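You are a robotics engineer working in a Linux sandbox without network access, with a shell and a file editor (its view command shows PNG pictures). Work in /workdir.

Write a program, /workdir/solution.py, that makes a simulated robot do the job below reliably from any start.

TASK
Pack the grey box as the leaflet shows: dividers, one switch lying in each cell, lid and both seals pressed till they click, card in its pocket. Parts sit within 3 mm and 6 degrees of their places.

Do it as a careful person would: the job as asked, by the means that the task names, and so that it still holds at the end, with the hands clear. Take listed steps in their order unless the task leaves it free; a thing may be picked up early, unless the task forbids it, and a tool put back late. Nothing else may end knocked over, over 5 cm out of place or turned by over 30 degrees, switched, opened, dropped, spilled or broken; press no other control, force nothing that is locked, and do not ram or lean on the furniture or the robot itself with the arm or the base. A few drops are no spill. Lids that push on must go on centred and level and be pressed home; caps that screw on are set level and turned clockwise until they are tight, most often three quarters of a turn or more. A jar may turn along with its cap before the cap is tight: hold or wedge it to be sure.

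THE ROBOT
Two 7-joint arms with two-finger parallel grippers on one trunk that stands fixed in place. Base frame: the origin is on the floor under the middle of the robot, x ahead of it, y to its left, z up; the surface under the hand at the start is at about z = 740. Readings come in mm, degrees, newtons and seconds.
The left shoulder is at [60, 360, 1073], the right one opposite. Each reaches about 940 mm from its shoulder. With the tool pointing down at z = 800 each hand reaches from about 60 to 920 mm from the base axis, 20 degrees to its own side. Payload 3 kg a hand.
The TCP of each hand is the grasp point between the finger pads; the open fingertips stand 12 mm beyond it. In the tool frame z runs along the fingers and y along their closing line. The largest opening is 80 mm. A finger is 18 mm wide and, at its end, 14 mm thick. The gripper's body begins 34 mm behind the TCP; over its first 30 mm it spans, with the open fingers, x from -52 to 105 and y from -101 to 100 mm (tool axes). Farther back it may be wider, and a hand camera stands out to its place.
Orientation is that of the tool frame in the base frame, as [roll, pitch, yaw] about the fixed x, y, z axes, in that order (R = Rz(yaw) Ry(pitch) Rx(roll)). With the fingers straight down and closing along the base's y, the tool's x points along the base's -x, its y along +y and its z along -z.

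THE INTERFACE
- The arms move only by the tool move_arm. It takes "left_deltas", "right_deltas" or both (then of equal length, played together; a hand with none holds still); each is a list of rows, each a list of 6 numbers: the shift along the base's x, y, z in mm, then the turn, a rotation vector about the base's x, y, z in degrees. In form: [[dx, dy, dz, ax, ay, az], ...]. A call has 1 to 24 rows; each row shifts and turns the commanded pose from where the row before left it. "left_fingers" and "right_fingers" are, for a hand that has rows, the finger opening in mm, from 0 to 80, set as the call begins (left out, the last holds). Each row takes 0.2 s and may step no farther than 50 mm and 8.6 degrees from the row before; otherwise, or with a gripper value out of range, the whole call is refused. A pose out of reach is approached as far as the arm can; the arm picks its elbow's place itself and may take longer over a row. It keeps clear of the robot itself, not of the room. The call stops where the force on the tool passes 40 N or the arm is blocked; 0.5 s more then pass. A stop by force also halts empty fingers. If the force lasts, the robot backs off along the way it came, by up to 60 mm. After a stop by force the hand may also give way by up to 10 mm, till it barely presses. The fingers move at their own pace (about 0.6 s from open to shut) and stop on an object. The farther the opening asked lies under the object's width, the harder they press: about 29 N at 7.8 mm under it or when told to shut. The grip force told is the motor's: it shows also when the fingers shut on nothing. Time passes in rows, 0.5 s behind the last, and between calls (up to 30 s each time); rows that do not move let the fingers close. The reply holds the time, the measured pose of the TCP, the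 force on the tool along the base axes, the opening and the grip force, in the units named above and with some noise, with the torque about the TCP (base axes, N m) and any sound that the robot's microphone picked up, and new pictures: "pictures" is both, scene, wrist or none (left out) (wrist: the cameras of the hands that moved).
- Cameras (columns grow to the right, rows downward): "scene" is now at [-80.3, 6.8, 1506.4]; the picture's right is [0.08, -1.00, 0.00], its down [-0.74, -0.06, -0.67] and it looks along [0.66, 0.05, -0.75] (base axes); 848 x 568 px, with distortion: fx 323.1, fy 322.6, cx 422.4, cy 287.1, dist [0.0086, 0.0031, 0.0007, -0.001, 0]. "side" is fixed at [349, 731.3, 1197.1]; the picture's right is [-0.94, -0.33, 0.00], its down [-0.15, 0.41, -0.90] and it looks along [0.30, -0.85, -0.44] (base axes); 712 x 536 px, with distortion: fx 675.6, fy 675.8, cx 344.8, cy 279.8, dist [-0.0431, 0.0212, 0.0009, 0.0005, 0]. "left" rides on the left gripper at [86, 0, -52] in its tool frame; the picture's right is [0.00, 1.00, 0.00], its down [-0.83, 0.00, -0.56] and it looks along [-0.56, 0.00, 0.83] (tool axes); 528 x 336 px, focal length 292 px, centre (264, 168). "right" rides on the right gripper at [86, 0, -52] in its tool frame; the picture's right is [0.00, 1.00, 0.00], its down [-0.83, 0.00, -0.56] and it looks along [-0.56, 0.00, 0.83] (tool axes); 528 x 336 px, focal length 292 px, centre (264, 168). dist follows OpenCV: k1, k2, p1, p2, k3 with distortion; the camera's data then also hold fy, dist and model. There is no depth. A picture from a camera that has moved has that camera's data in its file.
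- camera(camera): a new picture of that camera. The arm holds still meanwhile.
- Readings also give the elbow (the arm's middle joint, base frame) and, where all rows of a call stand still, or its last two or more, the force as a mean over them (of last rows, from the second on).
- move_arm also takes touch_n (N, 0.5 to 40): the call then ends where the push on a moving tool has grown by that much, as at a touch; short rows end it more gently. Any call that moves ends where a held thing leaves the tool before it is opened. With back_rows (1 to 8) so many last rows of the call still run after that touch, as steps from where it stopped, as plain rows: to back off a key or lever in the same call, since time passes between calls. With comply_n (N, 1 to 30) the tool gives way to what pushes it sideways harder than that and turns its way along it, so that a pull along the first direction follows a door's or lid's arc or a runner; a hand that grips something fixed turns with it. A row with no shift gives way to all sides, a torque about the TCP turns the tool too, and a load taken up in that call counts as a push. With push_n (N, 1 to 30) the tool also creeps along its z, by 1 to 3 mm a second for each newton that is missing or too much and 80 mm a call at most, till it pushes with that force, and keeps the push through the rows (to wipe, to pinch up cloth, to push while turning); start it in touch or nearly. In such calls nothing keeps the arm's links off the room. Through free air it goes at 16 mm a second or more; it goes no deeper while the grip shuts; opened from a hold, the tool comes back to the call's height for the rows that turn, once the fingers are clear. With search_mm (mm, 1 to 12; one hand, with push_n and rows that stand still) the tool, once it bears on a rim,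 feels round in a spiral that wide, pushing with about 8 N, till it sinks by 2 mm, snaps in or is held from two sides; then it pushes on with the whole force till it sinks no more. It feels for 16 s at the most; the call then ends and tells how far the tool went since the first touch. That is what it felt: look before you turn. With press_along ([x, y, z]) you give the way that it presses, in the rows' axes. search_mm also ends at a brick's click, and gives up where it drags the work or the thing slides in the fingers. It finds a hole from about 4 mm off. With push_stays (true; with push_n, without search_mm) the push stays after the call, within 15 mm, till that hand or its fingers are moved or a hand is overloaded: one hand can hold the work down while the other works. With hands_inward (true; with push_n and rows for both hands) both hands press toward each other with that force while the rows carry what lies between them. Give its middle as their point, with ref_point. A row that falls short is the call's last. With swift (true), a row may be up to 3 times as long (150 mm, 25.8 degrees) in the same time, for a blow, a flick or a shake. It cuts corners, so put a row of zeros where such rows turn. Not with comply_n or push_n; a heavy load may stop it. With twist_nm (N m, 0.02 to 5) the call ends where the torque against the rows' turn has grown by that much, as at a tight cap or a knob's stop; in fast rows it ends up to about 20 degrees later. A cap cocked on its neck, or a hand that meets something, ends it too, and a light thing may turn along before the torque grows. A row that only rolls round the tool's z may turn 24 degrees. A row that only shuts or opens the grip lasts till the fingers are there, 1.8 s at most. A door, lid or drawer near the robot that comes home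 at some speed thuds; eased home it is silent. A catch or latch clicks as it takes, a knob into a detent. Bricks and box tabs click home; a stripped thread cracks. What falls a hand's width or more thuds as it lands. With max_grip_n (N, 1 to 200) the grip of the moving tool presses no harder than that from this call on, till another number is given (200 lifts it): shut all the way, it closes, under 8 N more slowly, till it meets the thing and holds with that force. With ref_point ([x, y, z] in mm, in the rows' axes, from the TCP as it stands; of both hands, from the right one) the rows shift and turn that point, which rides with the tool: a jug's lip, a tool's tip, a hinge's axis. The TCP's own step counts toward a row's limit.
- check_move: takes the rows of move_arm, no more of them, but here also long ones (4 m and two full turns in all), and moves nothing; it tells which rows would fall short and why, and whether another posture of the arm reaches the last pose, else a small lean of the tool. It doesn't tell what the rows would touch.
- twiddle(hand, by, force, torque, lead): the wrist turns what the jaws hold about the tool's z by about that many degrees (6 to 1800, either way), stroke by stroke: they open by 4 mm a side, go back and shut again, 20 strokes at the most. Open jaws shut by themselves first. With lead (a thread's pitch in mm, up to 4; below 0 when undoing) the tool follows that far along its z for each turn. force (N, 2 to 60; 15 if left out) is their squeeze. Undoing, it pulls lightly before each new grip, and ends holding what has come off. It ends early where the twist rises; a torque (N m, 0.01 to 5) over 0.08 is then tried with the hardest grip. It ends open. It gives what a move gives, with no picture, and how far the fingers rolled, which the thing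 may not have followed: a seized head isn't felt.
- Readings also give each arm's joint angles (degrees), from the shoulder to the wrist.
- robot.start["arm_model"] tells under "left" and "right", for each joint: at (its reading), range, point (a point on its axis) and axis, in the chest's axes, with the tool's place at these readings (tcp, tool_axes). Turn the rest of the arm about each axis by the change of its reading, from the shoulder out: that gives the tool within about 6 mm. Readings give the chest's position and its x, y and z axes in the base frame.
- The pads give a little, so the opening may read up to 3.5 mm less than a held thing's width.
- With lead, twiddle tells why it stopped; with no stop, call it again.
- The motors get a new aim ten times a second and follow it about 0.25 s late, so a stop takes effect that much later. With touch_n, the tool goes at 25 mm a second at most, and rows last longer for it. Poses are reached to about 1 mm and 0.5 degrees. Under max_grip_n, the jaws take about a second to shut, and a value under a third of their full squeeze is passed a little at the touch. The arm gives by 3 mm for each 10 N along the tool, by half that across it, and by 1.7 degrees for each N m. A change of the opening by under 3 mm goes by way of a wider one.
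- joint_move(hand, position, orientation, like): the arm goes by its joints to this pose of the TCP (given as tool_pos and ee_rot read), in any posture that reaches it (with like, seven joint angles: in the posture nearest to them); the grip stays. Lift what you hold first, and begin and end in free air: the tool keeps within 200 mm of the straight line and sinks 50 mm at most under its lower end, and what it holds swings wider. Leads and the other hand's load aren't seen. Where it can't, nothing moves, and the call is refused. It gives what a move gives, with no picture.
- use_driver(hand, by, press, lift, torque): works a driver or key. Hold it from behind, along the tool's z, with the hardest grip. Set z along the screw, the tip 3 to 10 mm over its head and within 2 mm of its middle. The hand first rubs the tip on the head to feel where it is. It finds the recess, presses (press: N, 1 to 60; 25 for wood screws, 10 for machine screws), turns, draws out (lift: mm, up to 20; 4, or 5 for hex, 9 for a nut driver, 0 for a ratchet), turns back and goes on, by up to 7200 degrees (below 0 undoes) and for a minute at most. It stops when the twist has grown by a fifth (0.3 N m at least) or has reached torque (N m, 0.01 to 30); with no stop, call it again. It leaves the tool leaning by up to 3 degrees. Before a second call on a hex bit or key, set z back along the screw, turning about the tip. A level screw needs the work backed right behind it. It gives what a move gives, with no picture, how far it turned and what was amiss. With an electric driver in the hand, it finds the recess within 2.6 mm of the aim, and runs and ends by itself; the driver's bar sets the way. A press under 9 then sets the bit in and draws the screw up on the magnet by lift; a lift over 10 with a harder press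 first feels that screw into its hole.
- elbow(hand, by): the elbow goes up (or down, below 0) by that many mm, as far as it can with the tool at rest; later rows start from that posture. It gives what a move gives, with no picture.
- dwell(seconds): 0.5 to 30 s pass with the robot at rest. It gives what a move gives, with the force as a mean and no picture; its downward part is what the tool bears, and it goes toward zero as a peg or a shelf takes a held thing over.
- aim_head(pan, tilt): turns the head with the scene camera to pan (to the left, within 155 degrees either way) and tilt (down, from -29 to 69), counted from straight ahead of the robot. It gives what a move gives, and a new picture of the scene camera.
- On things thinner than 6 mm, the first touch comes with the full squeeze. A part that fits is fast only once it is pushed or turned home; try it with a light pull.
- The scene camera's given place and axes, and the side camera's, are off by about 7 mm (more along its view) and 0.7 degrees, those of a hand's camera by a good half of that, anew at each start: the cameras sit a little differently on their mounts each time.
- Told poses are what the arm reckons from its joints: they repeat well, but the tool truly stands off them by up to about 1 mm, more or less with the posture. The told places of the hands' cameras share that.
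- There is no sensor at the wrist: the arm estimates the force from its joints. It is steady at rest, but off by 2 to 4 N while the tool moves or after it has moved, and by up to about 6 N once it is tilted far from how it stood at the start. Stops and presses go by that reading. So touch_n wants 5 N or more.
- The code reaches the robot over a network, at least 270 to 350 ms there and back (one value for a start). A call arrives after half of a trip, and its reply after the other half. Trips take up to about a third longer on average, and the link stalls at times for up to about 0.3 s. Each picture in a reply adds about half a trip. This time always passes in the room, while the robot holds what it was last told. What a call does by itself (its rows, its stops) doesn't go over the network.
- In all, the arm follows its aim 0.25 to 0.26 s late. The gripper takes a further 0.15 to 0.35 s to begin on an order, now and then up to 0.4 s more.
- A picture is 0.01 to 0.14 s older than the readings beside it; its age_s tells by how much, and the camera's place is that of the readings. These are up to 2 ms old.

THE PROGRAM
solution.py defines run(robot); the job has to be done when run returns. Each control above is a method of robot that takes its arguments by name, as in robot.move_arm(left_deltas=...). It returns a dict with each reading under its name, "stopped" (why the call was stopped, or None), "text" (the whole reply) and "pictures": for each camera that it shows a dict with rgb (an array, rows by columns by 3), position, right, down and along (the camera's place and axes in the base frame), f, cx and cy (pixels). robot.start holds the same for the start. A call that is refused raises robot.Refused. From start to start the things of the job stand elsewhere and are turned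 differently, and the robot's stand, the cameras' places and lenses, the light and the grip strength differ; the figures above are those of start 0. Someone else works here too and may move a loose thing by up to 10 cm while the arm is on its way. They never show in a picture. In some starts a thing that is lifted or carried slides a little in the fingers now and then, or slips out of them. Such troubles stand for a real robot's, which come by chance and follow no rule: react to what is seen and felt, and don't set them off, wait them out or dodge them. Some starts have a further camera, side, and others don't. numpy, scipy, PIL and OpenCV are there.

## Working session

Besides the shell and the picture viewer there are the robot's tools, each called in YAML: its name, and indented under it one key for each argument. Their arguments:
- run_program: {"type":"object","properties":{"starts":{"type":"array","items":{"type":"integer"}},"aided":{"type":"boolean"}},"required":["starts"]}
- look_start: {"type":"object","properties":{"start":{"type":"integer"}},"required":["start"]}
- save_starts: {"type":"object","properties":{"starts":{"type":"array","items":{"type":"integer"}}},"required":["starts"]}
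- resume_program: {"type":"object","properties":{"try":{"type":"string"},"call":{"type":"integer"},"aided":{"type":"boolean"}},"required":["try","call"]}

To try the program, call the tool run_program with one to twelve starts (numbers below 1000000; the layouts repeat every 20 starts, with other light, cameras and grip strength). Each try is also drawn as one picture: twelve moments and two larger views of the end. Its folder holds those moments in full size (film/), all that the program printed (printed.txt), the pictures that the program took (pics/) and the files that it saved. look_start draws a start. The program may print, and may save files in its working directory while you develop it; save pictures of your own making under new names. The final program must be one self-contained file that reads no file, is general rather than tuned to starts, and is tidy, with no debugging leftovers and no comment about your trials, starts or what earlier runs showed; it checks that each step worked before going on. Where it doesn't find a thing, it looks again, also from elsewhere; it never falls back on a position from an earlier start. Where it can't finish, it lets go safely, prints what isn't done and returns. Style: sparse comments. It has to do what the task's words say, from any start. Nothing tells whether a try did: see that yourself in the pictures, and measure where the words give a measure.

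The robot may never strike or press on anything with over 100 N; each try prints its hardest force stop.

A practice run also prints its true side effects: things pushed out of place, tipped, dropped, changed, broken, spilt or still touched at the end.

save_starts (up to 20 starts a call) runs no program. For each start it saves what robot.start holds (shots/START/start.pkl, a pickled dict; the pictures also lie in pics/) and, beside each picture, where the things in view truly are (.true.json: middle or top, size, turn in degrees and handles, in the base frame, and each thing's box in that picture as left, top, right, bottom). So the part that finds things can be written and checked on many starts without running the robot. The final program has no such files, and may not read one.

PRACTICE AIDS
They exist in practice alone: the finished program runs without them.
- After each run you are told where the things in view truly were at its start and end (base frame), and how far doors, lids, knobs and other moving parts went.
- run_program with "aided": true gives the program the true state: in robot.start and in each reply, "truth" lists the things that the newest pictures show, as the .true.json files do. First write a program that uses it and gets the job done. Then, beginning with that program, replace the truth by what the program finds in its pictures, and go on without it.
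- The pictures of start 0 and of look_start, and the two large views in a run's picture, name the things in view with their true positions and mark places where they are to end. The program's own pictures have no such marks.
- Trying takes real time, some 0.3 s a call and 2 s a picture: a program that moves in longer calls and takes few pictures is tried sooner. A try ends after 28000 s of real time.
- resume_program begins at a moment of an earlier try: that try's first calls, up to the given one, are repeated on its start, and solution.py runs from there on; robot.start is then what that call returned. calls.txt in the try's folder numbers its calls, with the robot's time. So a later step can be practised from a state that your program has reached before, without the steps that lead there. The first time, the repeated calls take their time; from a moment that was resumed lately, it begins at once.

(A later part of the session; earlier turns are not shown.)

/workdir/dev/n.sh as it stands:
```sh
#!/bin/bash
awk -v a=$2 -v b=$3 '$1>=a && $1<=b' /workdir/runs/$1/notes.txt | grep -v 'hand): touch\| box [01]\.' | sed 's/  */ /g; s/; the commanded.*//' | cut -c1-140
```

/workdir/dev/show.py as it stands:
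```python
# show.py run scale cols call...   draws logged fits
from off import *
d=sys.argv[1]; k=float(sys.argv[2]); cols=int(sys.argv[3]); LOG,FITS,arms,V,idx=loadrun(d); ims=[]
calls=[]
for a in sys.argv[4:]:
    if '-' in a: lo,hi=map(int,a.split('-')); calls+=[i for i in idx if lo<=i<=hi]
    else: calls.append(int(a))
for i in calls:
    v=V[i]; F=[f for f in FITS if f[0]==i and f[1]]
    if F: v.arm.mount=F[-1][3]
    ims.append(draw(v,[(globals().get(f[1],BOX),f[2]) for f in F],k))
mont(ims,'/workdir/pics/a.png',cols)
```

run_program:
  starts: [20,21,34,35,36,37,38,39]
  aided: true

```text
start 20: the program ran to its end; ended at 762 s after 345 calls; force stops 0; side effects: none; picture: runs/048_start20/film.png
truly, at the start (base frame, mm): grey returnable box middle [678.0, -48.0, 760.0], turned -82.0 degrees; short divider middle [519.0, -148.0, 759.0], turned -90.0 degrees; short divider middle [485.0, -148.0, 759.0], turned -90.0 degrees; long divider middle [553.0, -148.0, 759.0], turned -90.0 degrees; finished switch middle [596.0, 233.0, 751.0], turned 8.0 degrees; finished switch middle [613.0, 116.0, 751.0], turned -4.0 degrees; finished switch middle [688.0, 195.0, 751.0], turned 8.0 degrees; finished switch middle [763.0, 133.0, 751.0], turned -108.0 degrees; finished switch middle [774.0, 236.0, 751.0], turned -161.0 degrees; finished switch middle [690.0, 257.0, 751.0], turned 89.0 degrees; pink kanban card middle [450.0, -148.0, 768.0], turned -90.0 degrees; yellow box lid middle [490.0, 132.0, 753.0], turned -90.0 degrees; red push seal middle [521.0, -42.0, 752.0], turned -18.0 degrees; red push seal middle [762.0, -198.0, 752.0], turned 172.0 degrees; small yellow bin middle [538.0, 328.0, 761.0], turned 3.0 degrees; white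 glide track middle [688.0, 323.0, 759.0], turned -90.0 degrees
truly, at the end (base frame, mm): grey returnable box middle [677.0, -49.0, 760.0], turned -80.0 degrees; short divider middle [677.0, -17.0, 760.0], turned -170.0 degrees; short divider middle [688.0, -79.0, 760.0], turned -170.0 degrees; long divider middle [682.0, -48.0, 760.0], turned -80.0 degrees; finished switch middle [711.0, -43.0, 755.0], turned -80.0 degrees; finished switch middle [720.0, -106.0, 755.0], turned -79.0 degrees; finished switch middle [698.0, 19.0, 755.0], turned -80.0 degrees; finished switch middle [654.0, -52.0, 755.0], turned -80.0 degrees; finished switch middle [643.0, 11.0, 755.0], turned -80.0 degrees; finished switch middle [665.0, -116.0, 755.0], turned -81.0 degrees; pink kanban card middle [619.0, -59.0, 769.0], turned -80.0 degrees; yellow box lid middle [683.0, -48.0, 786.0], turned -80.0 degrees; red push seal middle [664.0, 61.0, 778.0], turned -39.0 degrees; red push seal middle [701.0, -156.0, 778.0], turned -34.0 degrees; green sign middle [456.0, 560.0, 766.0], turned -90.0 degrees; short blue post middle [532.0, 472.0, 775.0], turned -90.0 degrees
truly, parts that move: first cover tip slides from 0 (shut) to 4 (open) mm: 0 at the start, 0 to 0 on the way, 0 at the end
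231 a lid is not where it was
cpu 57 s, calls 346

start 21: the program ran to its end; ended at 654 s after 315 calls; force stops 0; side effects: none; picture: runs/048_start21/film.png
truly, at the start (base frame, mm): grey returnable box middle [640.0, -78.0, 760.0], turned -87.0 degrees; short divider middle [469.0, -148.0, 759.0], turned -90.0 degrees; short divider middle [435.0, -148.0, 759.0], turned -90.0 degrees; long divider middle [503.0, -148.0, 759.0], turned -90.0 degrees; finished switch middle [573.0, 214.0, 751.0], turned -14.0 degrees; finished switch middle [569.0, 117.0, 751.0], turned -1.0 degrees; finished switch middle [784.0, 256.0, 751.0], turned -28.0 degrees; finished switch middle [653.0, 141.0, 751.0], turned -9.0 degrees; finished switch middle [679.0, 241.0, 751.0], turned 110.0 degrees; finished switch middle [739.0, 159.0, 751.0], turned -117.0 degrees; pink kanban card middle [400.0, -148.0, 768.0], turned -90.0 degrees; yellow box lid middle [444.0, 130.0, 753.0], turned -84.0 degrees; red push seal middle [619.0, -270.0, 752.0], turned -5.0 degrees; red push seal middle [529.0, -92.0, 752.0], turned -40.0 degrees; small yellow bin middle [488.0, 328.0, 761.0], turned 3.0 degrees; white glide track middle [638.0, 323.0, 759.0], turned -90.0 degrees
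truly, at the end (base frame, mm): grey returnable box middle [640.0, -76.0, 760.0], turned -86.0 degrees; short divider middle [644.0, -44.0, 760.0], turned -176.0 degrees; short divider middle [648.0, -108.0, 760.0], turned -176.0 degrees; long divider middle [646.0, -76.0, 760.0], turned -86.0 degrees; finished switch middle [670.0, -10.0, 755.0], turned -86.0 degrees; finished switch middle [679.0, -138.0, 755.0], turned -85.0 degrees; finished switch middle [674.0, -75.0, 755.0], turned -86.0 degrees; finished switch middle [614.0, -14.0, 755.0], turned -86.0 degrees; finished switch middle [622.0, -142.0, 755.0], turned -86.0 degrees; finished switch middle [617.0, -78.0, 755.0], turned -87.0 degrees; pink kanban card middle [582.0, -81.0, 769.0], turned -86.0 degrees; yellow box lid middle [646.0, -76.0, 786.0], turned -86.0 degrees; red push seal middle [639.0, 34.0, 778.0], turned 148.0 degrees; red push seal middle [653.0, -186.0, 778.0], turned -37.0 degrees; short blue post middle [482.0, 648.0, 775.0], turned -90.0 degrees; short blue post middle [482.0, 472.0, 775.0], turned -90.0 degrees
truly, parts that move: first cover tip slides from 0 (shut) to 4 (open) mm: 0 at the start, 0 to 0 on the way, 0 at the end; second cover tip slides from 0 (shut) to 4 (open) mm: 0 at the start, 0 to 0 on the way, 0 at the end; fourth cover tip slides from 0 (shut) to 4 (open) mm: 0 at the start, 0 to 0 on the way, 0 at the end

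cpu 53 s, calls 316

start 34: the program ran to its end; ended at 803 s after 355 calls; force stops 0; side effects: none; picture: runs/048_start34/film.png
truly, at the start (base frame, mm): grey returnable box middle [500.0, 6.0, 760.0], turned -90.0 degrees; short divider middle [369.0, -98.0, 759.0], turned -90.0 degrees; short divider middle [335.0, -98.0, 759.0], turned -90.0 degrees; long divider middle [403.0, -98.0, 759.0], turned -90.0 degrees; finished switch middle [462.0, 239.0, 751.0], turned 124.0 degrees; finished switch middle [323.0, 33.0, 751.0], turned 122.0 degrees; finished switch middle [463.0, 164.0, 751.0], turned 175.0 degrees; finished switch middle [729.0, 248.0, 751.0], turned 27.0 degrees; finished switch middle [610.0, 284.0, 751.0], turned 146.0 degrees; finished switch middle [547.0, 179.0, 751.0], turned 59.0 degrees; pink kanban card middle [300.0, -98.0, 768.0], turned -90.0 degrees; yellow box lid middle [326.0, 203.0, 753.0], turned 92.0 degrees; red push seal middle [590.0, -14.0, 752.0], turned 28.0 degrees; red push seal middle [658.0, 32.0, 752.0], turned -73.0 degrees; white glide track middle [538.0, 373.0, 759.0], turned -90.0 degrees; grey pipe rail middle [536.0, 450.0, 760.0], turned 0.0 degrees
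truly, at the end (base frame, mm): grey returnable box middle [499.0, 6.0, 760.0], turned -90.0 degrees; short divider middle [505.0, -26.0, 760.0], turned -180.0 degrees; short divider middle [504.0, 38.0, 760.0], turned 0.0 degrees; long divider middle [504.0, 6.0, 760.0], turned -90.0 degrees; finished switch middle [476.0, 69.0, 755.0], turned -90.0 degrees; finished switch middle [532.0, 6.0, 755.0], turned -90.0 degrees; finished switch middle [532.0, -57.0, 755.0], turned -89.0 degrees; finished switch middle [477.0, 6.0, 755.0], turned -91.0 degrees; finished switch middle [476.0, -59.0, 755.0], turned -90.0 degrees; finished switch middle [533.0, 70.0, 755.0], turned -88.0 degrees; pink kanban card middle [440.0, 6.0, 769.0], turned -90.0 degrees; yellow box lid middle [504.0, 6.0, 786.0], turned 90.0 degrees; red push seal middle [505.0, -104.0, 778.0], turned 58.0 degrees; red push seal middle [504.0, 116.0, 778.0], turned -104.0 degrees; short blue post middle [382.0, 522.0, 775.0], turned -90.0 degrees; first cover tip middle [540.0, -478.0, 758.0], slid to 0.0 (shut 0.0, open 4.0)
truly, parts that move: first cover tip slides from 0 (shut) to 4 (open) mm: 0 at the start, 0 to 0 on the way, 0 at the end
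183 the fingers missed a switch
cpu 78 s, calls 356

start 35: the program ran to its end; ended at 755 s after 289 calls; force stops 0; side effects: pk long is still touched; picture: runs/048_start35/film.png
truly, at the start (base frame, mm): grey returnable box middle [609.0, -39.0, 760.0], turned -88.0 degrees; short divider middle [469.0, -148.0, 759.0], turned -90.0 degrees; short divider middle [435.0, -148.0, 759.0], turned -90.0 degrees; long divider middle [503.0, -148.0, 759.0], turned -90.0 degrees; finished switch middle [595.0, 221.0, 751.0], turned 19.0 degrees; finished switch middle [887.0, 221.0, 751.0], turned -24.0 degrees; finished switch middle [634.0, 128.0, 751.0], turned -20.0 degrees; finished switch middle [722.0, -3.0, 751.0], turned 69.0 degrees; finished switch middle [761.0, 248.0, 751.0], turned 74.0 degrees; finished switch middle [716.0, 134.0, 751.0], turned 19.0 degrees; pink kanban card middle [400.0, -148.0, 768.0], turned -90.0 degrees; yellow box lid middle [451.0, 100.0, 753.0], turned -87.0 degrees; red push seal middle [746.0, -78.0, 752.0], turned -49.0 degrees; red push seal middle [649.0, -261.0, 752.0], turned -176.0 degrees; small yellow bin middle [488.0, 328.0, 761.0], turned 3.0 degrees; steel pipe clip middle [410.0, 328.0, 753.0], turned -97.0 degrees
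truly, at the end (base frame, mm): grey returnable box middle [621.0, -38.0, 771.0], turned 178.0 degrees; short divider middle [653.0, -45.0, 775.0], turned 88.0 degrees; short divider middle [589.0, -43.0, 768.0], turned 88.0 degrees; long divider middle [489.0, -249.0, 1054.0], turned 0.0 degrees; finished switch middle [595.0, 221.0, 751.0], turned 19.0 degrees; finished switch middle [887.0, 221.0, 751.0], turned -24.0 degrees; finished switch middle [634.0, 128.0, 751.0], turned -20.0 degrees; finished switch middle [721.0, -3.0, 751.0], turned 69.0 degrees; finished switch middle [761.0, 248.0, 751.0], turned 74.0 degrees; finished switch middle [716.0, 134.0, 751.0], turned 19.0 degrees; pink kanban card middle [400.0, -148.0, 768.0], turned -90.0 degrees; yellow box lid middle [451.0, 100.0, 753.0], turned -87.0 degrees; red push seal middle [746.0, -78.0, 752.0], turned -49.0 degrees; red push seal middle [649.0, -261.0, 752.0], turned -176.0 degrees; short blue post middle [482.0, 648.0, 775.0], turned -90.0 degrees; short blue post middle [482.0, 472.0, 775.0], turned -90.0 degrees
truly, parts that move: first cover tip slides from 0 (shut) to 4 (open) mm: 0 at the start, 0 to 0 on the way, 0 at the end
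102 the box was not found; 128 the box was not found; 154 the box was not found; 180 the box was not found; 208 the box was not found; 234 the box was not found; 262 the box was not found; 288 the box was not found
cpu 94 s, calls 290

start 36: the program ran to its end; ended at 821 s after 255 calls; force stops 0; side effects: none; picture: runs/048_start36/film.png
truly, at the start (base frame, mm): grey returnable box middle [664.0, -96.0, 760.0], turned -90.0 degrees; short divider middle [519.0, -198.0, 759.0], turned -90.0 degrees; short divider middle [485.0, -198.0, 759.0], turned -90.0 degrees; long divider middle [553.0, -198.0, 759.0], turned -90.0 degrees; finished switch middle [838.0, 236.0, 751.0], turned 6.0 degrees; finished switch middle [785.0, -27.0, 751.0], turned 59.0 degrees; finished switch middle [662.0, 189.0, 751.0], turned -81.0 degrees; finished switch middle [678.0, 90.0, 751.0], turned -24.0 degrees; finished switch middle [744.0, 163.0, 751.0], turned 89.0 degrees; finished switch middle [758.0, 80.0, 751.0], turned -16.0 degrees; pink kanban card middle [450.0, -198.0, 768.0], turned -90.0 degrees; yellow box lid middle [514.0, 53.0, 753.0], turned -91.0 degrees; red push seal middle [798.0, -129.0, 752.0], turned -67.0 degrees; red push seal middle [577.0, -94.0, 752.0], turned 120.0 degrees; long cream post middle [532.0, 360.0, 787.0], turned -90.0 degrees; small yellow bin middle [538.0, 278.0, 761.0], turned 3.0 degrees
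truly, at the end (base frame, mm): grey returnable box middle [664.0, -94.0, 760.0], turned -90.0 degrees; short divider middle [670.0, -63.0, 760.0], turned -180.0 degrees; short divider middle [670.0, -127.0, 760.0], turned -180.0 degrees; long divider middle [669.0, -95.0, 760.0], turned -90.0 degrees; finished switch middle [838.0, 236.0, 751.0], turned 6.0 degrees; finished switch middle [698.0, -159.0, 755.0], turned -89.0 degrees; finished switch middle [697.0, -30.0, 755.0], turned -90.0 degrees; finished switch middle [652.0, -34.0, 758.0], turned -57.0 degrees; finished switch middle [744.0, 163.0, 751.0], turned 89.0 degrees; finished switch middle [697.0, -94.0, 755.0], turned -90.0 degrees; pink kanban card middle [450.0, -198.0, 768.0], turned -90.0 degrees; yellow box lid middle [514.0, 53.0, 753.0], turned -91.0 degrees; red push seal middle [798.0, -129.0, 752.0], turned -67.0 degrees; red push seal middle [577.0, -94.0, 752.0], turned 120.0 degrees; short blue post middle [532.0, 598.0, 775.0], turned -90.0 degrees; green sign middle [456.0, 510.0, 766.0], turned -90.0 degrees
truly, parts that move: first cover tip slides from 0 (shut) to 4 (open) mm: 0 at the start, 0 to 0 on the way, 0 at the end
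Stopped: a switch is out of reach. Not done: the front row of switches, the lid, the seals, the card.
149 a part slipped out of the fingers; 242 a switch is out of reach; 245 a switch is out of reach; 248 a switch is out of reach; 251 a switch is out of reach
cpu 195 s, calls 256

start 37: the program ran to its end; ended at 234 s after 85 calls; force stops 0; side effects: pk cross is still touched; picture: runs/048_start37/film.png
truly, at the start (base frame, mm): grey returnable box middle [664.0, -46.0, 760.0], turned -90.0 degrees; short divider middle [519.0, -148.0, 759.0], turned -90.0 degrees; short divider middle [485.0, -148.0, 759.0], turned -90.0 degrees; long divider middle [553.0, -148.0, 759.0], turned -90.0 degrees; finished switch middle [615.0, 223.0, 751.0], turned 94.0 degrees; finished switch middle [795.0, -91.0, 751.0], turned -154.0 degrees; finished switch middle [680.0, 192.0, 751.0], turned 0.0 degrees; finished switch middle [661.0, 116.0, 751.0], turned -157.0 degrees; finished switch middle [799.0, 227.0, 751.0], turned 172.0 degrees; finished switch middle [796.0, 79.0, 751.0], turned 21.0 degrees; pink kanban card middle [450.0, -148.0, 768.0], turned -90.0 degrees; yellow box lid middle [504.0, 122.0, 753.0], turned -87.0 degrees; red push seal middle [682.0, -266.0, 752.0], turned -42.0 degrees; red push seal middle [461.0, -47.0, 752.0], turned -99.0 degrees; small yellow bin middle [538.0, 328.0, 761.0], turned 3.0 degrees; steel pipe clip middle [460.0, 328.0, 753.0], turned -97.0 degrees
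truly, at the end (base frame, mm): grey returnable box middle [462.0, 86.0, 777.0], turned 68.0 degrees; short divider middle [444.0, 59.0, 772.0], turned -24.0 degrees; short divider middle [686.0, -48.0, 855.0], turned 172.0 degrees; long divider middle [553.0, -148.0, 759.0], turned -90.0 degrees; finished switch middle [615.0, 223.0, 751.0], turned 94.0 degrees; finished switch middle [795.0, -91.0, 751.0], turned -154.0 degrees; finished switch middle [680.0, 192.0, 751.0], turned 0.0 degrees; finished switch middle [661.0, 116.0, 751.0], turned -157.0 degrees; finished switch middle [799.0, 227.0, 751.0], turned 172.0 degrees; finished switch middle [796.0, 79.0, 751.0], turned 21.0 degrees; pink kanban card middle [450.0, -148.0, 768.0], turned -90.0 degrees; yellow box lid middle [504.0, 122.0, 753.0], turned -87.0 degrees; red push seal middle [682.0, -266.0, 752.0], turned -42.0 degrees; red push seal middle [486.0, 11.0, 747.0], turned -92.0 degrees; leaflet middle [959.0, -1.0, 873.0], turned -85.0 degrees; first cover tip middle [690.0, -528.0, 758.0], slid to 0.0 (shut 0.0, open 4.0)
truly, parts that move: first cover tip slides from 0 (shut) to 4 (open) mm: 0 at the start, 0 to 0 on the way, 0 at the end
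~~~~~~~~~~~~~~~~^^^^^^^^^^^^^^^^^
  File "solution.py", line 1677, in hand_over
    self.bench.measure_box(taker)
    ~~~~~~~~~~~~~~~~~~~~~~^^^^^^^
  File "solution.py", line 1103, in measure_box
    view = self.overlook(arm, *self.box[:2, 3], 190)
  File "solution.py", line 1073, in overlook
    return arm.look(*self.route(arm, pose, height - 52), fingers=None if arm.load else 80)
           ~~~~~~~~^^^^^^^^^^^^^^^^^^^^^^^^^^^^^^^^^^^^^^^^^^^^^^^^^^^^^^^^^^^^^^^^^^^^^^^
  File "solution.py", line 787, in look
    return View(self, self.go(*goals, look=True, **options)['pictures'][self.side])
                      ~~~~~~~~~~~~~~~~~~~~~~~~~~~~~~~~~~~~~~~~~~~~~~~~~^^^^^^^^^^^
KeyError: 'left'

47 a part slipped out of the fingers
cpu 50 s, calls 86

start 38: the program ran to its end; ended at 662 s after 305 calls; force stops 0; side effects: none; picture: runs/048_start38/film.png
truly, at the start (base frame, mm): grey returnable box middle [514.0, -146.0, 760.0], turned -90.0 degrees; short divider middle [369.0, -248.0, 759.0], turned -90.0 degrees; short divider middle [335.0, -248.0, 759.0], turned -90.0 degrees; long divider middle [403.0, -248.0, 759.0], turned -90.0 degrees; finished switch middle [490.0, 100.0, 751.0], turned -133.0 degrees; finished switch middle [603.0, -330.0, 751.0], turned -179.0 degrees; finished switch middle [606.0, 96.0, 751.0], turned 57.0 degrees; finished switch middle [514.0, 30.0, 751.0], turned -2.0 degrees; finished switch middle [716.0, 118.0, 751.0], turned 80.0 degrees; finished switch middle [631.0, -101.0, 751.0], turned -110.0 degrees; pink kanban card middle [300.0, -248.0, 768.0], turned -90.0 degrees; yellow box lid middle [356.0, 26.0, 753.0], turned -95.0 degrees; red push seal middle [381.0, -131.0, 752.0], turned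 -175.0 degrees; red push seal middle [480.0, -376.0, 752.0], turned 9.0 degrees; white glide track middle [538.0, 223.0, 759.0], turned -90.0 degrees; small yellow bin middle [388.0, 228.0, 761.0], turned 3.0 degrees
truly, at the end (base frame, mm): grey returnable box middle [512.0, -147.0, 760.0], turned -91.0 degrees; short divider middle [518.0, -115.0, 760.0], turned -1.0 degrees; short divider middle [517.0, -179.0, 760.0], turned -1.0 degrees; long divider middle [517.0, -147.0, 760.0], turned -91.0 degrees; finished switch middle [547.0, -83.0, 755.0], turned -91.0 degrees; finished switch middle [545.0, -213.0, 755.0], turned -89.0 degrees; finished switch middle [490.0, -82.0, 755.0], turned -90.0 degrees; finished switch middle [545.0, -148.0, 755.0], turned -90.0 degrees; finished switch middle [487.0, -210.0, 755.0], turned -91.0 degrees; finished switch middle [489.0, -147.0, 755.0], turned -91.0 degrees; pink kanban card middle [453.0, -145.0, 769.0], turned -91.0 degrees; yellow box lid middle [517.0, -147.0, 786.0], turned -91.0 degrees; red push seal middle [516.0, -257.0, 778.0], turned 6.0 degrees; red push seal middle [519.0, -37.0, 778.0], turned 39.0 degrees; second cover tip middle [540.0, -564.0, 758.0], slid to 0.0 (shut 0.0, open 4.0); first cover tip middle [540.0, -628.0, 758.0], slid to 0.0 (shut 0.0, open 4.0)
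truly, parts that move: second cover tip slides from 0 (shut) to 4 (open) mm: 0 at the start, 0 to 0 on the way, 0 at the end; fourth cover tip slides from 0 (shut) to 4 (open) mm: 0 at the start, 0 to 0 on the way, 0 at the end; first cover tip slides from 0 (shut) to 4 (open) mm: 0 at the start, 0 to 0 on the way, 0 at the end

cpu 51 s, calls 306

start 39: the program ran to its end; ended at 611 s after 304 calls; force stops 0; side effects: none; picture: runs/048_start39/film.png
truly, at the start (base frame, mm): grey returnable box middle [725.0, -158.0, 760.0], turned -79.0 degrees; short divider middle [519.0, -248.0, 759.0], turned -90.0 degrees; short divider middle [485.0, -248.0, 759.0], turned -90.0 degrees; long divider middle [553.0, -248.0, 759.0], turned -90.0 degrees; finished switch middle [616.0, 95.0, 751.0], turned -4.0 degrees; finished switch middle [617.0, 15.0, 751.0], turned -2.0 degrees; finished switch middle [694.0, 86.0, 751.0], turned 1.0 degrees; finished switch middle [706.0, 13.0, 751.0], turned -1.0 degrees; finished switch middle [843.0, 179.0, 751.0], turned 94.0 degrees; finished switch middle [780.0, 107.0, 751.0], turned 81.0 degrees; pink kanban card middle [450.0, -248.0, 768.0], turned -90.0 degrees; yellow box lid middle [499.0, 20.0, 753.0], turned -90.0 degrees; red push seal middle [474.0, -134.0, 752.0], turned -110.0 degrees; red push seal middle [639.0, -335.0, 752.0], turned 140.0 degrees; small yellow bin middle [538.0, 228.0, 761.0], turned 3.0 degrees; steel pipe clip middle [460.0, 228.0, 753.0], turned -97.0 degrees
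truly, at the end (base frame, mm): grey returnable box middle [724.0, -157.0, 760.0], turned -79.0 degrees; short divider middle [724.0, -124.0, 760.0], turned -169.0 degrees; short divider middle [736.0, -187.0, 760.0], turned -169.0 degrees; long divider middle [729.0, -156.0, 760.0], turned -79.0 degrees; finished switch middle [757.0, -149.0, 755.0], turned -78.0 degrees; finished switch middle [770.0, -212.0, 755.0], turned -77.0 degrees; finished switch middle [715.0, -224.0, 755.0], turned -78.0 degrees; finished switch middle [744.0, -88.0, 755.0], turned -79.0 degrees; finished switch middle [703.0, -161.0, 755.0], turned -79.0 degrees; finished switch middle [690.0, -97.0, 755.0], turned -79.0 degrees; pink kanban card middle [667.0, -168.0, 769.0], turned -79.0 degrees; yellow box lid middle [730.0, -155.0, 786.0], turned -79.0 degrees; red push seal middle [751.0, -263.0, 778.0], turned -99.0 degrees; red push seal middle [709.0, -47.0, 778.0], turned -149.0 degrees; short blue post middle [532.0, 548.0, 775.0], turned -90.0 degrees; black pipe saddle middle [460.0, 554.0, 762.0], turned -84.0 degrees
truly, parts that move: second cover tip slides from 0 (shut) to 4 (open) mm: 0 at the start, 0 to 0 on the way, 0 at the end

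cpu 52 s, calls 305
```

```bash
cd /workdir; dev/n.sh 048_start35 28 104 | grep -v 'found\|calib\|marks' | head -70
```

```text
33 feel True [ 0.17 0.49 3.12 -0.23 0.03 0.09] [ 0.9 -0.7 2. ]
33 gap 0.12
34 press 12 [598.3 -6.6 774.8] [ 0.6 -1.9 10.9] False
38 box 3.00 0.91 945 [-0.15 0.51 0.03 0.02 0.02 0.14]
38 DONE short divider
38 track short divider 0.97 168 [ 0.18 0.06 -0.1 -0. 0.04 0.04]
38 ADMIT short divider [ 0.18 0.06 -0.1 -0. 0.04 0.04]
38 PLAN short divider pack 2.76 right [ 433.45 -148.37 -90. ] [ 32.17 0. -90. ] hold 3 180.00 0.00
40 track short divider 0.92 220 [-0.13 1.64 0.39 0. -0.04 0.01]
44 grip 2.40 [-0.9 0.7 -0.1]
46 MOVE pack 1.07 right [ 32.17 0. 4. 0. 0. -90. ]
47 held short divider 0.98 113 [-0.87 -0.1 -0.12 0.23 0.15 0.08] 2.40
54 feel True [ 0.15 0.07 3.24 -0.23 0.18 -0.04] [-0.6 -0.2 0.5]
54 gap 0.24
55 press 12 [598.9 -70.8 774.1] [-2.7 -2.3 12.3] False
59 box 3.00 0.90 1059 [-0.92 -0.49 0.18 -0.01 0.01 -0.03]
59 DONE short divider
59 track short divider 0.96 168 [ 0.13 -0.46 -0.21 0.07 0.02 0.01]
59 ADMIT short divider [ 0.13 -0.46 -0.21 0.07 0.02 0.01]
59 PLAN long divider pack 1.92 right [ 501.45 -148.37 -90. ] [0. 0. 0.] hold 3 180.00 0.00
61 track long divider 0.97 386 [-0.04 1.65 0.35 -0.2 -0.1 0.07]
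65 grip 2.40 [-0.8 1. 0.8]
67 MOVE pack 1.12 right [0. 0. 4. 0. 0. 0.]
68 held long divider 1.00 170 [-0.04 -0.05 -0.18 0.26 1.74 0.1 ] 2.40
75 feel True [ 0.24 0.1 22.27 0.47 -0.25 0.09] [-2. -1.9 3.1]
75 gap 19.27
77 box 3.00 0.88 996 [-0.31 -0.16 -0.14 -0.01 0.03 0.01]
78 held long divider 0.94 168 [-0.06 0.01 0.22 0.04 -2.67 0.01] 2.40
85 feel True [ 0.43 -0.28 21.9 0.63 -0.08 0.1 ] [-1.5 -2.7 2.8]
85 gap 18.90
87 box 3.00 0.88 1001 [-0.06 -0.46 0.12 -0.01 0.02 0.07]
88 held long divider 0.96 100 [-0.14 -0.06 0.2 -0.01 -2.8 0.11] 2.40
95 feel True [ 0.6 -0.51 22.32 0.13 0.02 0.05] [-0.5 -0.1 -1.3]
95 gap 19.32
97 box 3.00 0.01 1005 [ 0.08 -1.47 -0.1 -0. 0. -0.1 ]
103 MOVE set down 4.87 right [ 475. -245. 740. -0. -0. -178.49]
104 held long divider 1.00 100 [-0.21 -0.05 0.18 0.1 -2.35 -0.06] 2.40
```

```bash
cd /workdir && dev/n.sh 048_start37 18 90 | grep -v 'found\|calib\|marks' | head -70
```

```text
18 box 3.00 0.95 831 [-0.64 -0.37 0.43 0.04 -0.02 -0.15]
19 track short divider 0.92 220 [ 0.03 0.79 0.23 -0.02 -0.02 0.03]
23 grip 2.50 [0.9 0. 0.9]
25 MOVE pack 1.23 right [-32.17 0. 4. 0. 0. -90. ]
26 held short divider 0.95 82 [ 0.37 0.04 -0.04 -0.11 -0.09 0.06] 2.50
33 feel True [0.09 0.39 3.15 0.21 0.03 0.27] [ 0.6 -0.4 2.2]
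33 gap 0.15
34 press 12 [655. -12.6 773.6] [-0.9 -2.1 10.6] False
38 box 3.00 0.93 945 [ 0.38 0.87 0.11 0.06 -0.01 -0.04]
38 DONE short divider
38 track short divider 0.94 168 [ 0.07 0.05 0.01 -0.01 0.04 0.18]
38 ADMIT short divider [ 0.07 0.05 0.01 -0.01 0.04 0.18]
38 PLAN short divider pack 2.94 right [ 484.24 -147.59 -90. ] [ 32.17 0. -90. ] hold 3 180.00 0.00
40 track short divider 0.93 220 [ 0.09 0.8 0.05 -0.03 -0.01 0.03]
44 grip 2.50 [ 1.9 -0.9 -0.4]
46 MOVE pack 1.16 right [ 32.17 0. 4. 0. 0. -90. ]
47 !! stopped in row 16 (right hand): the held thing left the tool
47 TROUBLE a part slipped out of the fingers
50 box 3.00 0.90 2616 [ 0.03 -0.12 -0.15 0.05 -0.03 -0.01]
50 locate [(1.39, 0.95, 772), (1.39, 0.95, 772), (1.37, 0.95, 772), (1.37, 0.95, 772)]
50 located short divider 1.39 0.95 [41.05 -8.12 11.15 49.59 91.96 85.02]
50 PLAN short divider hand over 38.00 right [ 662.31 -85.77 -113.34] [514.87 -10.86 4.33] hold 32 -180.00 5.00
52 track short divider 0.98 227 [-0.2 -0.08 0.24 -0.01 -0. 0.05]
56 feel True [ 1.3 0.18 3.79 -0.14 -0.01 0.02] [ 0.8 -0.2 -0.2]
57 grip 31.00 [ 1. 0. -1.1]
60 check row 4 (row 4: the arm would meet the other arm; short by 12.0 mm and 0.0 degrees; no clear posture reaches the last pose from here;
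62 check row 3 (row 3: the arm would meet the other arm; short by 11.0 mm and 0.0 degrees; no clear posture reaches the last pose from here;
64 check row 3 (row 3: the arm would meet the other arm; short by 29.0 mm and 0.0 degrees; no clear posture reaches the last pose from here;
66 check row 4 (row 4: the arm would meet the other arm; short by 29.0 mm and 0.0 degrees; no clear posture reaches the last pose from here;
68 check row 3 (row 3: the arm would meet the other arm; short by 38.0 mm and 0.0 degrees; no clear posture reaches the last pose from here;
70 MOVE hand over 33.33 right [444.87 -10.86 889.3 -44.62 -17.86 4.39]
72 held short divider 0.78 168 [ 0.5 0.1 0.27 -0.09 -2.99 0.84] 31.00
74 offered 0.94 472 [ 0.73 0.4 0.53 -2.44 -0.32 -0.18]
74 offered 0.94 472 [ 0.01 0.02 0.01 -0.01 -0.01 -0. ]
79 grip 2.50 [ 0.7 -1.5 1.5]
84 UNWIND right [0.7, -7.1, -24.9, 135.7, -3.7, 51.1, -21.7] [ 0.1 0.1 0. 0.2 0.2 -0. ]
85 !! {'left hand out of reach, approached as far as the arm can': 'row 24 (row 24: joint 1 at its end (1 is at the shoulder); short by 8.0 
```

```bash
cd /workdir/dev && cat tr.py; python3 tr.py 048_start35 59 98 divider | head -40; python3 tr.py 048_start35 59 98 grey | head; python3 show.py 048_start35 1 2 68 77 78 87 88 97
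```

```text
# tr.py run from to name : per-call truth of things
import sys,pickle,numpy as np
L=pickle.load(open(f'/workdir/runs/{sys.argv[1]}/log.pkl','rb'))[0]
for i in range(int(sys.argv[2]),min(len(L),int(sys.argv[3])+1)):
    n,k,o=L[i]; s=[x for x in('left','right') if x+'_deltas' in k]
    if n!='move_arm': continue
    s=s[0]; print(i,o['time_s'],o[s+'_tool_pos'],'F',o[s+'_wrist_force'][2],'o',o[s+'_opening'],o.get('heard',''),*[f"{[int(c) for c in t['centre']]} t{t['tilt']} {t['foot_top_z']}" for t in o.get('truth',[]) if sys.argv[4] in t['name'] and np.hypot(*(np.array(t['centre'][:2])-o[s+'_tool_pos'][:2]))<60])
59 166.1 [596.9, -38.1, 877.3] F 0.0 o 79.8  [614, -7, 760] t0 [744.0, 776.0] [615, -70, 760] t0 [744.0, 776.0]
61 172.2 [501.3, -148.4, 843.5] F 1.2 o 79.8  [503, -148, 759] t0 [743.0, 775.0]
62 175.8 [502.4, -160.1, 817.5] F 1.3 o 12.9  [503, -148, 759] t0 [743.0, 775.0]
63 177.9 [502.8, -159.8, 787.9] F 0.6 o 12.9  [503, -148, 759] t0 [743.0, 775.0]
64 179.4 [503.2, -159.9, 773.0] F 1.1 o 12.9  [503, -148, 759] t0 [743.0, 775.0]
65 180.8 [503.1, -159.9, 772.9] F 0.8 o 2.4  [503, -148, 759] t0 [743.0, 775.0]
66 182.3 [502.7, -160.5, 793.2] F -0.1 o 2.4  [502, -149, 779] t0 [763.0, 795.0]
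68 185.7 [614.5, -50.9, 822.3] F -0.6 o 2.4  [614, -7, 760] t0 [744.0, 776.0] [615, -70, 760] t0 [744.0, 776.0] [614, -39, 808] t0 [792.0, 825.0]
69 187.2 [615.3, -50.9, 822.1] F -0.2 o 2.4  [614, -7, 760] t0 [744.0, 776.0] [615, -70, 760] t0 [744.0, 776.0] [615, -38, 808] t2 [789.0, 827.0]
70 188.6 [615.5, -51.0, 812.4] F -0.1 o 2.4  [614, -7, 760] t0 [744.0, 776.0] [615, -70, 760] t0 [744.0, 776.0] [615, -39, 799] t2 [780.0, 818.0]
71 189.8 [615.6, -50.7, 806.9] F 0.2 o 2.4  [614, -7, 760] t0 [744.0, 776.0] [615, -70, 760] t0 [744.0, 776.0] [615, -38, 793] t2 [774.0, 812.0]
72 191.0 [614.7, -52.0, 805.9] F -0.6 o 2.4  [614, -7, 760] t0 [744.0, 776.0] [615, -70, 760] t0 [744.0, 776.0] [614, -40, 793] t2 [773.0, 812.0]
73 192.1 [615.8, -49.4, 806.2] F 1.0 o 2.4  [614, -6, 760] t0 [744.0, 776.0] [615, -70, 760] t0 [744.0, 776.0] [615, -37, 793] t2 [773.0, 812.0]
74 193.2 [615.2, -49.0, 805.2] F 2.4 o 2.4  [614, -6, 760] t0 [744.0, 776.0] [615, -70, 760] t0 [744.0, 776.0] [615, -37, 792] t3 [772.0, 812.0]
75 195.0 [615.6, -50.4, 793.1] F 3.1 o 2.4  [614, -6, 760] t0 [744.0, 776.0] [616, -70, 760] t0 [744.0, 776.0] [615, -37, 781] t9 [751.0, 812.0]
76 196.7 [615.1, -50.8, 821.7] F -0.4 o 2.4  [614, -7, 760] t0 [744.0, 776.0] [615, -70, 760] t0 [744.0, 776.0] [614, -37, 810] t9 [780.0, 840.0]
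77 200.9 [595.7, -38.7, 877.3] F -1.2 o 2.4  [614, -7, 760] t0 [744.0, 776.0] [615, -70, 760] t0 [744.0, 776.0] [608, -38, 865] t7 [838.0, 892.0]
78 205.0 [613.7, -50.6, 820.3] F 0.2 o 2.4  [614, -7, 760] t0 [744.0, 776.0] [615, -70, 760] t0 [744.0, 776.0] [613, -37, 809] t8 [779.0, 838.0]
79 206.5 [614.0, -50.3, 821.4] F -0.8 o 2.4  [614, -7, 760] t0 [744.0, 776.0] [615, -70, 760] t0 [744.0, 776.0] [613, -37, 809] t6 [783.0, 835.0]
80 207.9 [614.3, -49.8, 812.6] F -0.5 o 2.4  [614, -7, 760] t0 [744.0, 776.0] [615, -70, 760] t0 [744.0, 776.0] [614, -37, 800] t6 [774.0, 826.0]
81 209.2 [615.3, -50.4, 806.3] F -0.5 o 2.4  [614, -7, 760] t0 [744.0, 776.0] [615, -70, 760] t0 [744.0, 776.0] [615, -37, 794] t6 [768.0, 820.0]
82 210.3 [615.4, -51.4, 806.4] F -0.1 o 2.4  [614, -7, 760] t0 [744.0, 776.0] [615, -70, 760] t0 [744.0, 776.0] [615, -39, 794] t6 [768.0, 820.0]
83 211.4 [614.9, -47.9, 805.5] F -0.1 o 2.4  [614, -7, 760] t0 [744.0, 776.0] [615, -70, 760] t0 [744.0, 776.0] [614, -35, 793] t6 [767.0, 819.0]
84 212.6 [615.1, -50.2, 803.6] F -0.6 o 2.4  [614, -7, 760] t0 [744.0, 776.0] [615, -70, 760] t0 [744.0, 776.0] [614, -37, 791] t6 [766.0, 817.0]
85 214.4 [615.7, -50.3, 792.9] F 2.8 o 2.4  [614, -6, 760] t0 [744.0, 776.0] [616, -70, 760] t0 [744.0, 776.0] [615, -37, 781] t9 [751.0, 812.0]
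86 216.1 [615.1, -50.3, 821.5] F -1.6 o 2.4  [614, -6, 760] t0 [744.0, 776.0] [615, -70, 760] t0 [744.0, 776.0] [614, -37, 810] t9 [780.0, 839.0]
87 220.5 [596.6, -37.9, 877.8] F -0.5 o 2.4  [614, -6, 760] t0 [744.0, 776.0] [615, -70, 760] t0 [744.0, 776.0] [609, -38, 866] t9 [835.0, 897.0]
88 224.5 [615.1, -50.1, 821.5] F 0.7 o 2.4  [614, -6, 760] t0 [744.0, 776.0] [615, -70, 760] t0 [744.0, 776.0] [614, -37, 810] t8 [780.0, 839.0]
89 226.1 [615.4, -50.3, 821.5] F 0.4 o 2.4  [614, -6, 760] t0 [744.0, 776.0] [615, -70, 760] t0 [744.0, 776.0] [615, -38, 809] t6 [784.0, 835.0]
90 227.3 [614.3, -50.5, 812.9] F 0.4 o 2.4  [614, -6, 760] t0 [744.0, 776.0] [615, -70, 760] t0 [744.0, 776.0] [613, -38, 801] t6 [775.0, 826.0]
91 228.6 [615.3, -50.2, 807.1] F 1.1 o 2.4  [614, -6, 760] t0 [744.0, 776.0] [615, -70, 760] t0 [744.0, 776.0] [615, -38, 795] t6 [769.0, 820.0]
92 229.7 [615.6, -52.4, 807.2] F 1.0 o 2.4  [614, -6, 760] t0 [744.0, 776.0] [615, -70, 760] t0 [744.0, 776.0] [615, -40, 795] t6 [769.0, 820.0]
93 231.0 [614.5, -48.8, 805.0] F 1.0 o 2.4  [614, -6, 760] t0 [744.0, 776.0] [615, -70, 760] t0 [744.0, 776.0] [614, -36, 793] t6 [767.0, 818.0]
94 232.1 [614.9, -51.0, 804.0] F 1.1 o 2.4  [614, -6, 760] t0 [744.0, 776.0] [615, -70, 760] t0 [744.0, 776.0] [614, -38, 792] t6 [766.0, 817.0]
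95 233.9 [615.5, -51.2, 793.5] F -1.3 o 2.4  [613, -7, 761] t1 [744.0, 777.0] [615, -70, 761] t1 [744.0, 777.0] [615, -39, 781] t6 [756.0, 806.0]
96 235.6 [614.6, -51.2, 822.8] F -1.6 o 2.4  [613, -7, 790] t2 [772.0, 808.0] [615, -70, 790] t2 [772.0, 808.0] [614, -39, 810] t6 [785.0, 836.0]
97 239.9 [595.5, -37.8, 878.9] F -1.9 o 2.4  [642, -38, 848] t5 [829.0, 867.0] [578, -38, 844] t5 [825.0, 863.0] [608, -37, 867] t9 [837.0, 898.0]
98 243.3 [486.0, -49.1, 1069.0] F -0.1 o 2.4  [499, -49, 1058] t9 [1026.0, 1089.0]
59 166.1 [596.9, -38.1, 877.3] F 0.0 o 79.8  [609, -39, 760] t0 [740.0, 780.0]
61 172.2 [501.3, -148.4, 843.5] F 1.2 o 79.8 
62 175.8 [502.4, -160.1, 817.5] F 1.3 o 12.9 
63 177.9 [502.8, -159.8, 787.9] F 0.6 o 12.9 
64 179.4 [503.2, -159.9, 773.0] F 1.1 o 12.9 
65 180.8 [503.1, -159.9, 772.9] F 0.8 o 2.4 
66 182.3 [502.7, -160.5, 793.2] F -0.1 o 2.4 
68 185.7 [614.5, -50.9, 822.3] F -0.6 o 2.4  [609, -39, 760] t0 [740.0, 780.0]
69 187.2 [615.3, -50.9, 822.1] F -0.2 o 2.4  [609, -39, 760] t0 [740.0, 780.0]
70 188.6 [615.5, -51.0, 812.4] F -0.1 o 2.4  [609, -39, 760] t0 [740.0, 780.0]
```

View /workdir/pics/a.png

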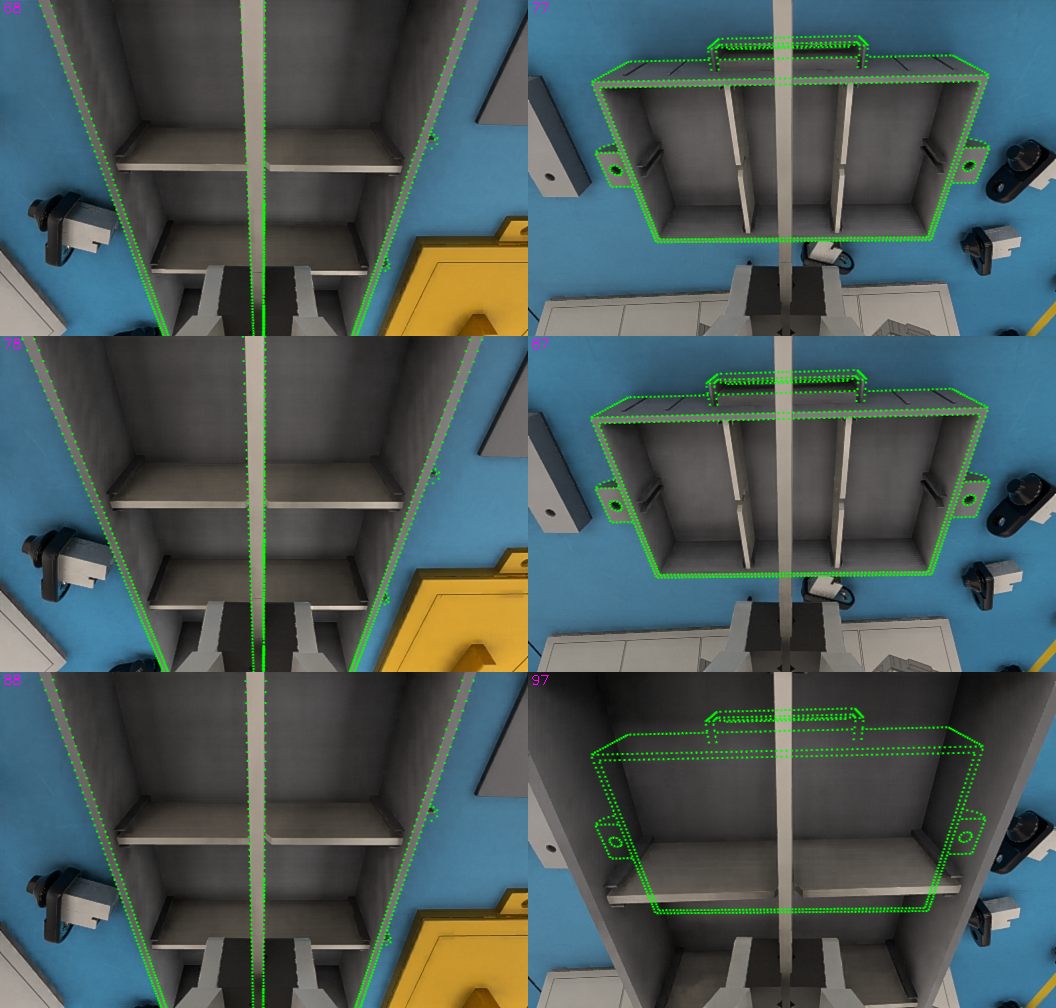

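```bash
cd /workdir; cat dev/slips.py | head -30; grep -h 'held long\|held short' runs/04[0-8]*/notes.txt | sed 's/  */ /g' | awk '{print $3, $5, $6, $0}' | cut -d'[' -f1,2 | sed 's/ [0-9]* held .* divider [0-9.]* [0-9]*//' | sort | awk 'NR%3==0' | head -40
```

```text
from off import *
n=0
for p in sorted(glob.glob('/workdir/runs/0*')):
    if int(p.split('/')[-1][:3])<int(sys.argv[1]): continue
    try: LOG=pickle.load(open(p+'/log.pkl','rb'))[0]
    except Exception: continue
    if len(LOG)<100 or LOG[0][2]['time_s']>1: continue
    n+=1
    for i,(nm,k,o) in enumerate(LOG):
        if 'left the tool' in str(o.get('stopped')) and o.get('truth'):
            s=[x for x in('left','right') if x+'_deltas' in k][0]; j=max(j for j in range(i) if s+'_tool_pos' in LOG[j][2]); b=LOG[j][2]
            t0=min(b['truth'],key=lambda t:norm(np.array(t['centre'])-b[s+'_tool_pos'])); old=[t['centre'] for t in b['truth'] if t['name']==t0['name'] and t is not t0]
            out=None
            for q in LOG[i+1:i+5]:
                T=q[2].get('truth',[]); c=[t for t in T if t['name']==t0['name'] and all(norm(np.array(t['centre'])-x)>22 for x in old)]; bx=[t for t in T if 'grey ret' in t['name']]
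                if c: 
                    t=min(c,key=lambda t:norm(np.array(t['centre'])-o[s+'_tool_pos'])); out=t
                if bx: B=shift(*bx[0]['centre'][:2],740)@turn(z=bx[0]['yaw'])@shift(y=6)
            print(p.split('/')[-1],i,t0['name'][-12:],'dt %.1f'%(o['time_s']-b['time_s']),'tcp',apply(inv(B),o[s+'_tool_pos']).round(),'->',out and (apply(inv(B),out['centre']).round(),out['tilt']))
print(n,'runs')
long 0.94 168 [-0.06 0.01 0.22 0.04 -2.67 0.01] 2.40
long 0.96 100 [-0.14 -0.06 0.2 -0.01 -2.8 0.11] 2.40
long 0.97 169 [-0.46 -0.01 0.06 -0.02 -1.37 -0.13] 2.40
long 0.98 169 [-0.05 -0.04 -0.19 0.19 2. 0.12] 2.40
long 0.99 142 [-0.36 0.04 -0.12 -0.01 0.25 0.08] 2.20
long 0.99 169 [-0.01 0. -0.06 0.04 0.35 0.03] 2.40
long 1.00 166 [-0.07 -0.07 -0.15 -0.1 1.29 -0.05] 2.20
long 1.00 169 [-0.02 -0.01 -0.14 0.25 1.36 0.08] 2.40
long 1.00 178 [-0. -0.11 -0.08 0.16 0.48 -0.15] 2.20
long 1.00 94 [-0. -0.04 -0.06 -0. 0.16 -0.06] 2.30
long 1.00 94 [-0.02 -0.09 -0.13 -0.01 0.67 -0.23] 2.30
short 0.70 82 [ 0.49 -0.04 -0.07 0.11 0.12 0.06] 2.50
short 0.74 84 [-0.3 0.15 -0.08 0.06 0.43 0. ] 2.50
short 0.78 168 [ 0.5 0.1 0.27 -0.09 -2.99 0.84] 31.00
short 0.80 118 [ 0.39 -0.07 -0.11 -0.16 0.63 -0.03] 2.20
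short 0.86 82 [-0.45 0. -0.03 0.06 -0.14 0.23] 2.20
short 0.90 117 [-0.05 -0.02 -0.01 -0.11 -0.13 -0.16] 2.30
short 0.92 113 [-0.54 0.06 -0.08 -0.18 0.1 0.04] 2.10
short 0.93 82 [-0.32 -0.03 -0.08 -0.05 -0.04 -0.04] 2.40
short 0.94 78 [ 0.17 0.07 -0.05 -0.19 -0.4 0.09] 2.20
short 0.95 116 [-0.08 0.06 -0.04 -0.16 0.26 -0.15] 2.20
short 0.95 82 [ 0.22 -0.05 -0.04 -0.05 0.29 -0.04] 2.40
short 0.95 82 [-0.17 0.08 -0.04 -0.07 0.1 0.08] 2.20
short 0.96 117 [-0.17 -0.02 -0.12 0.23 0.4 -0. ] 2.40
short 0.97 80 [-0.79 -0.01 -0.2 0.07 0.43 -0.01] 2.30
short 0.98 80 [-0.75 -0.13 -0.13 -0.11 -0.44 -0.05] 2.20
```

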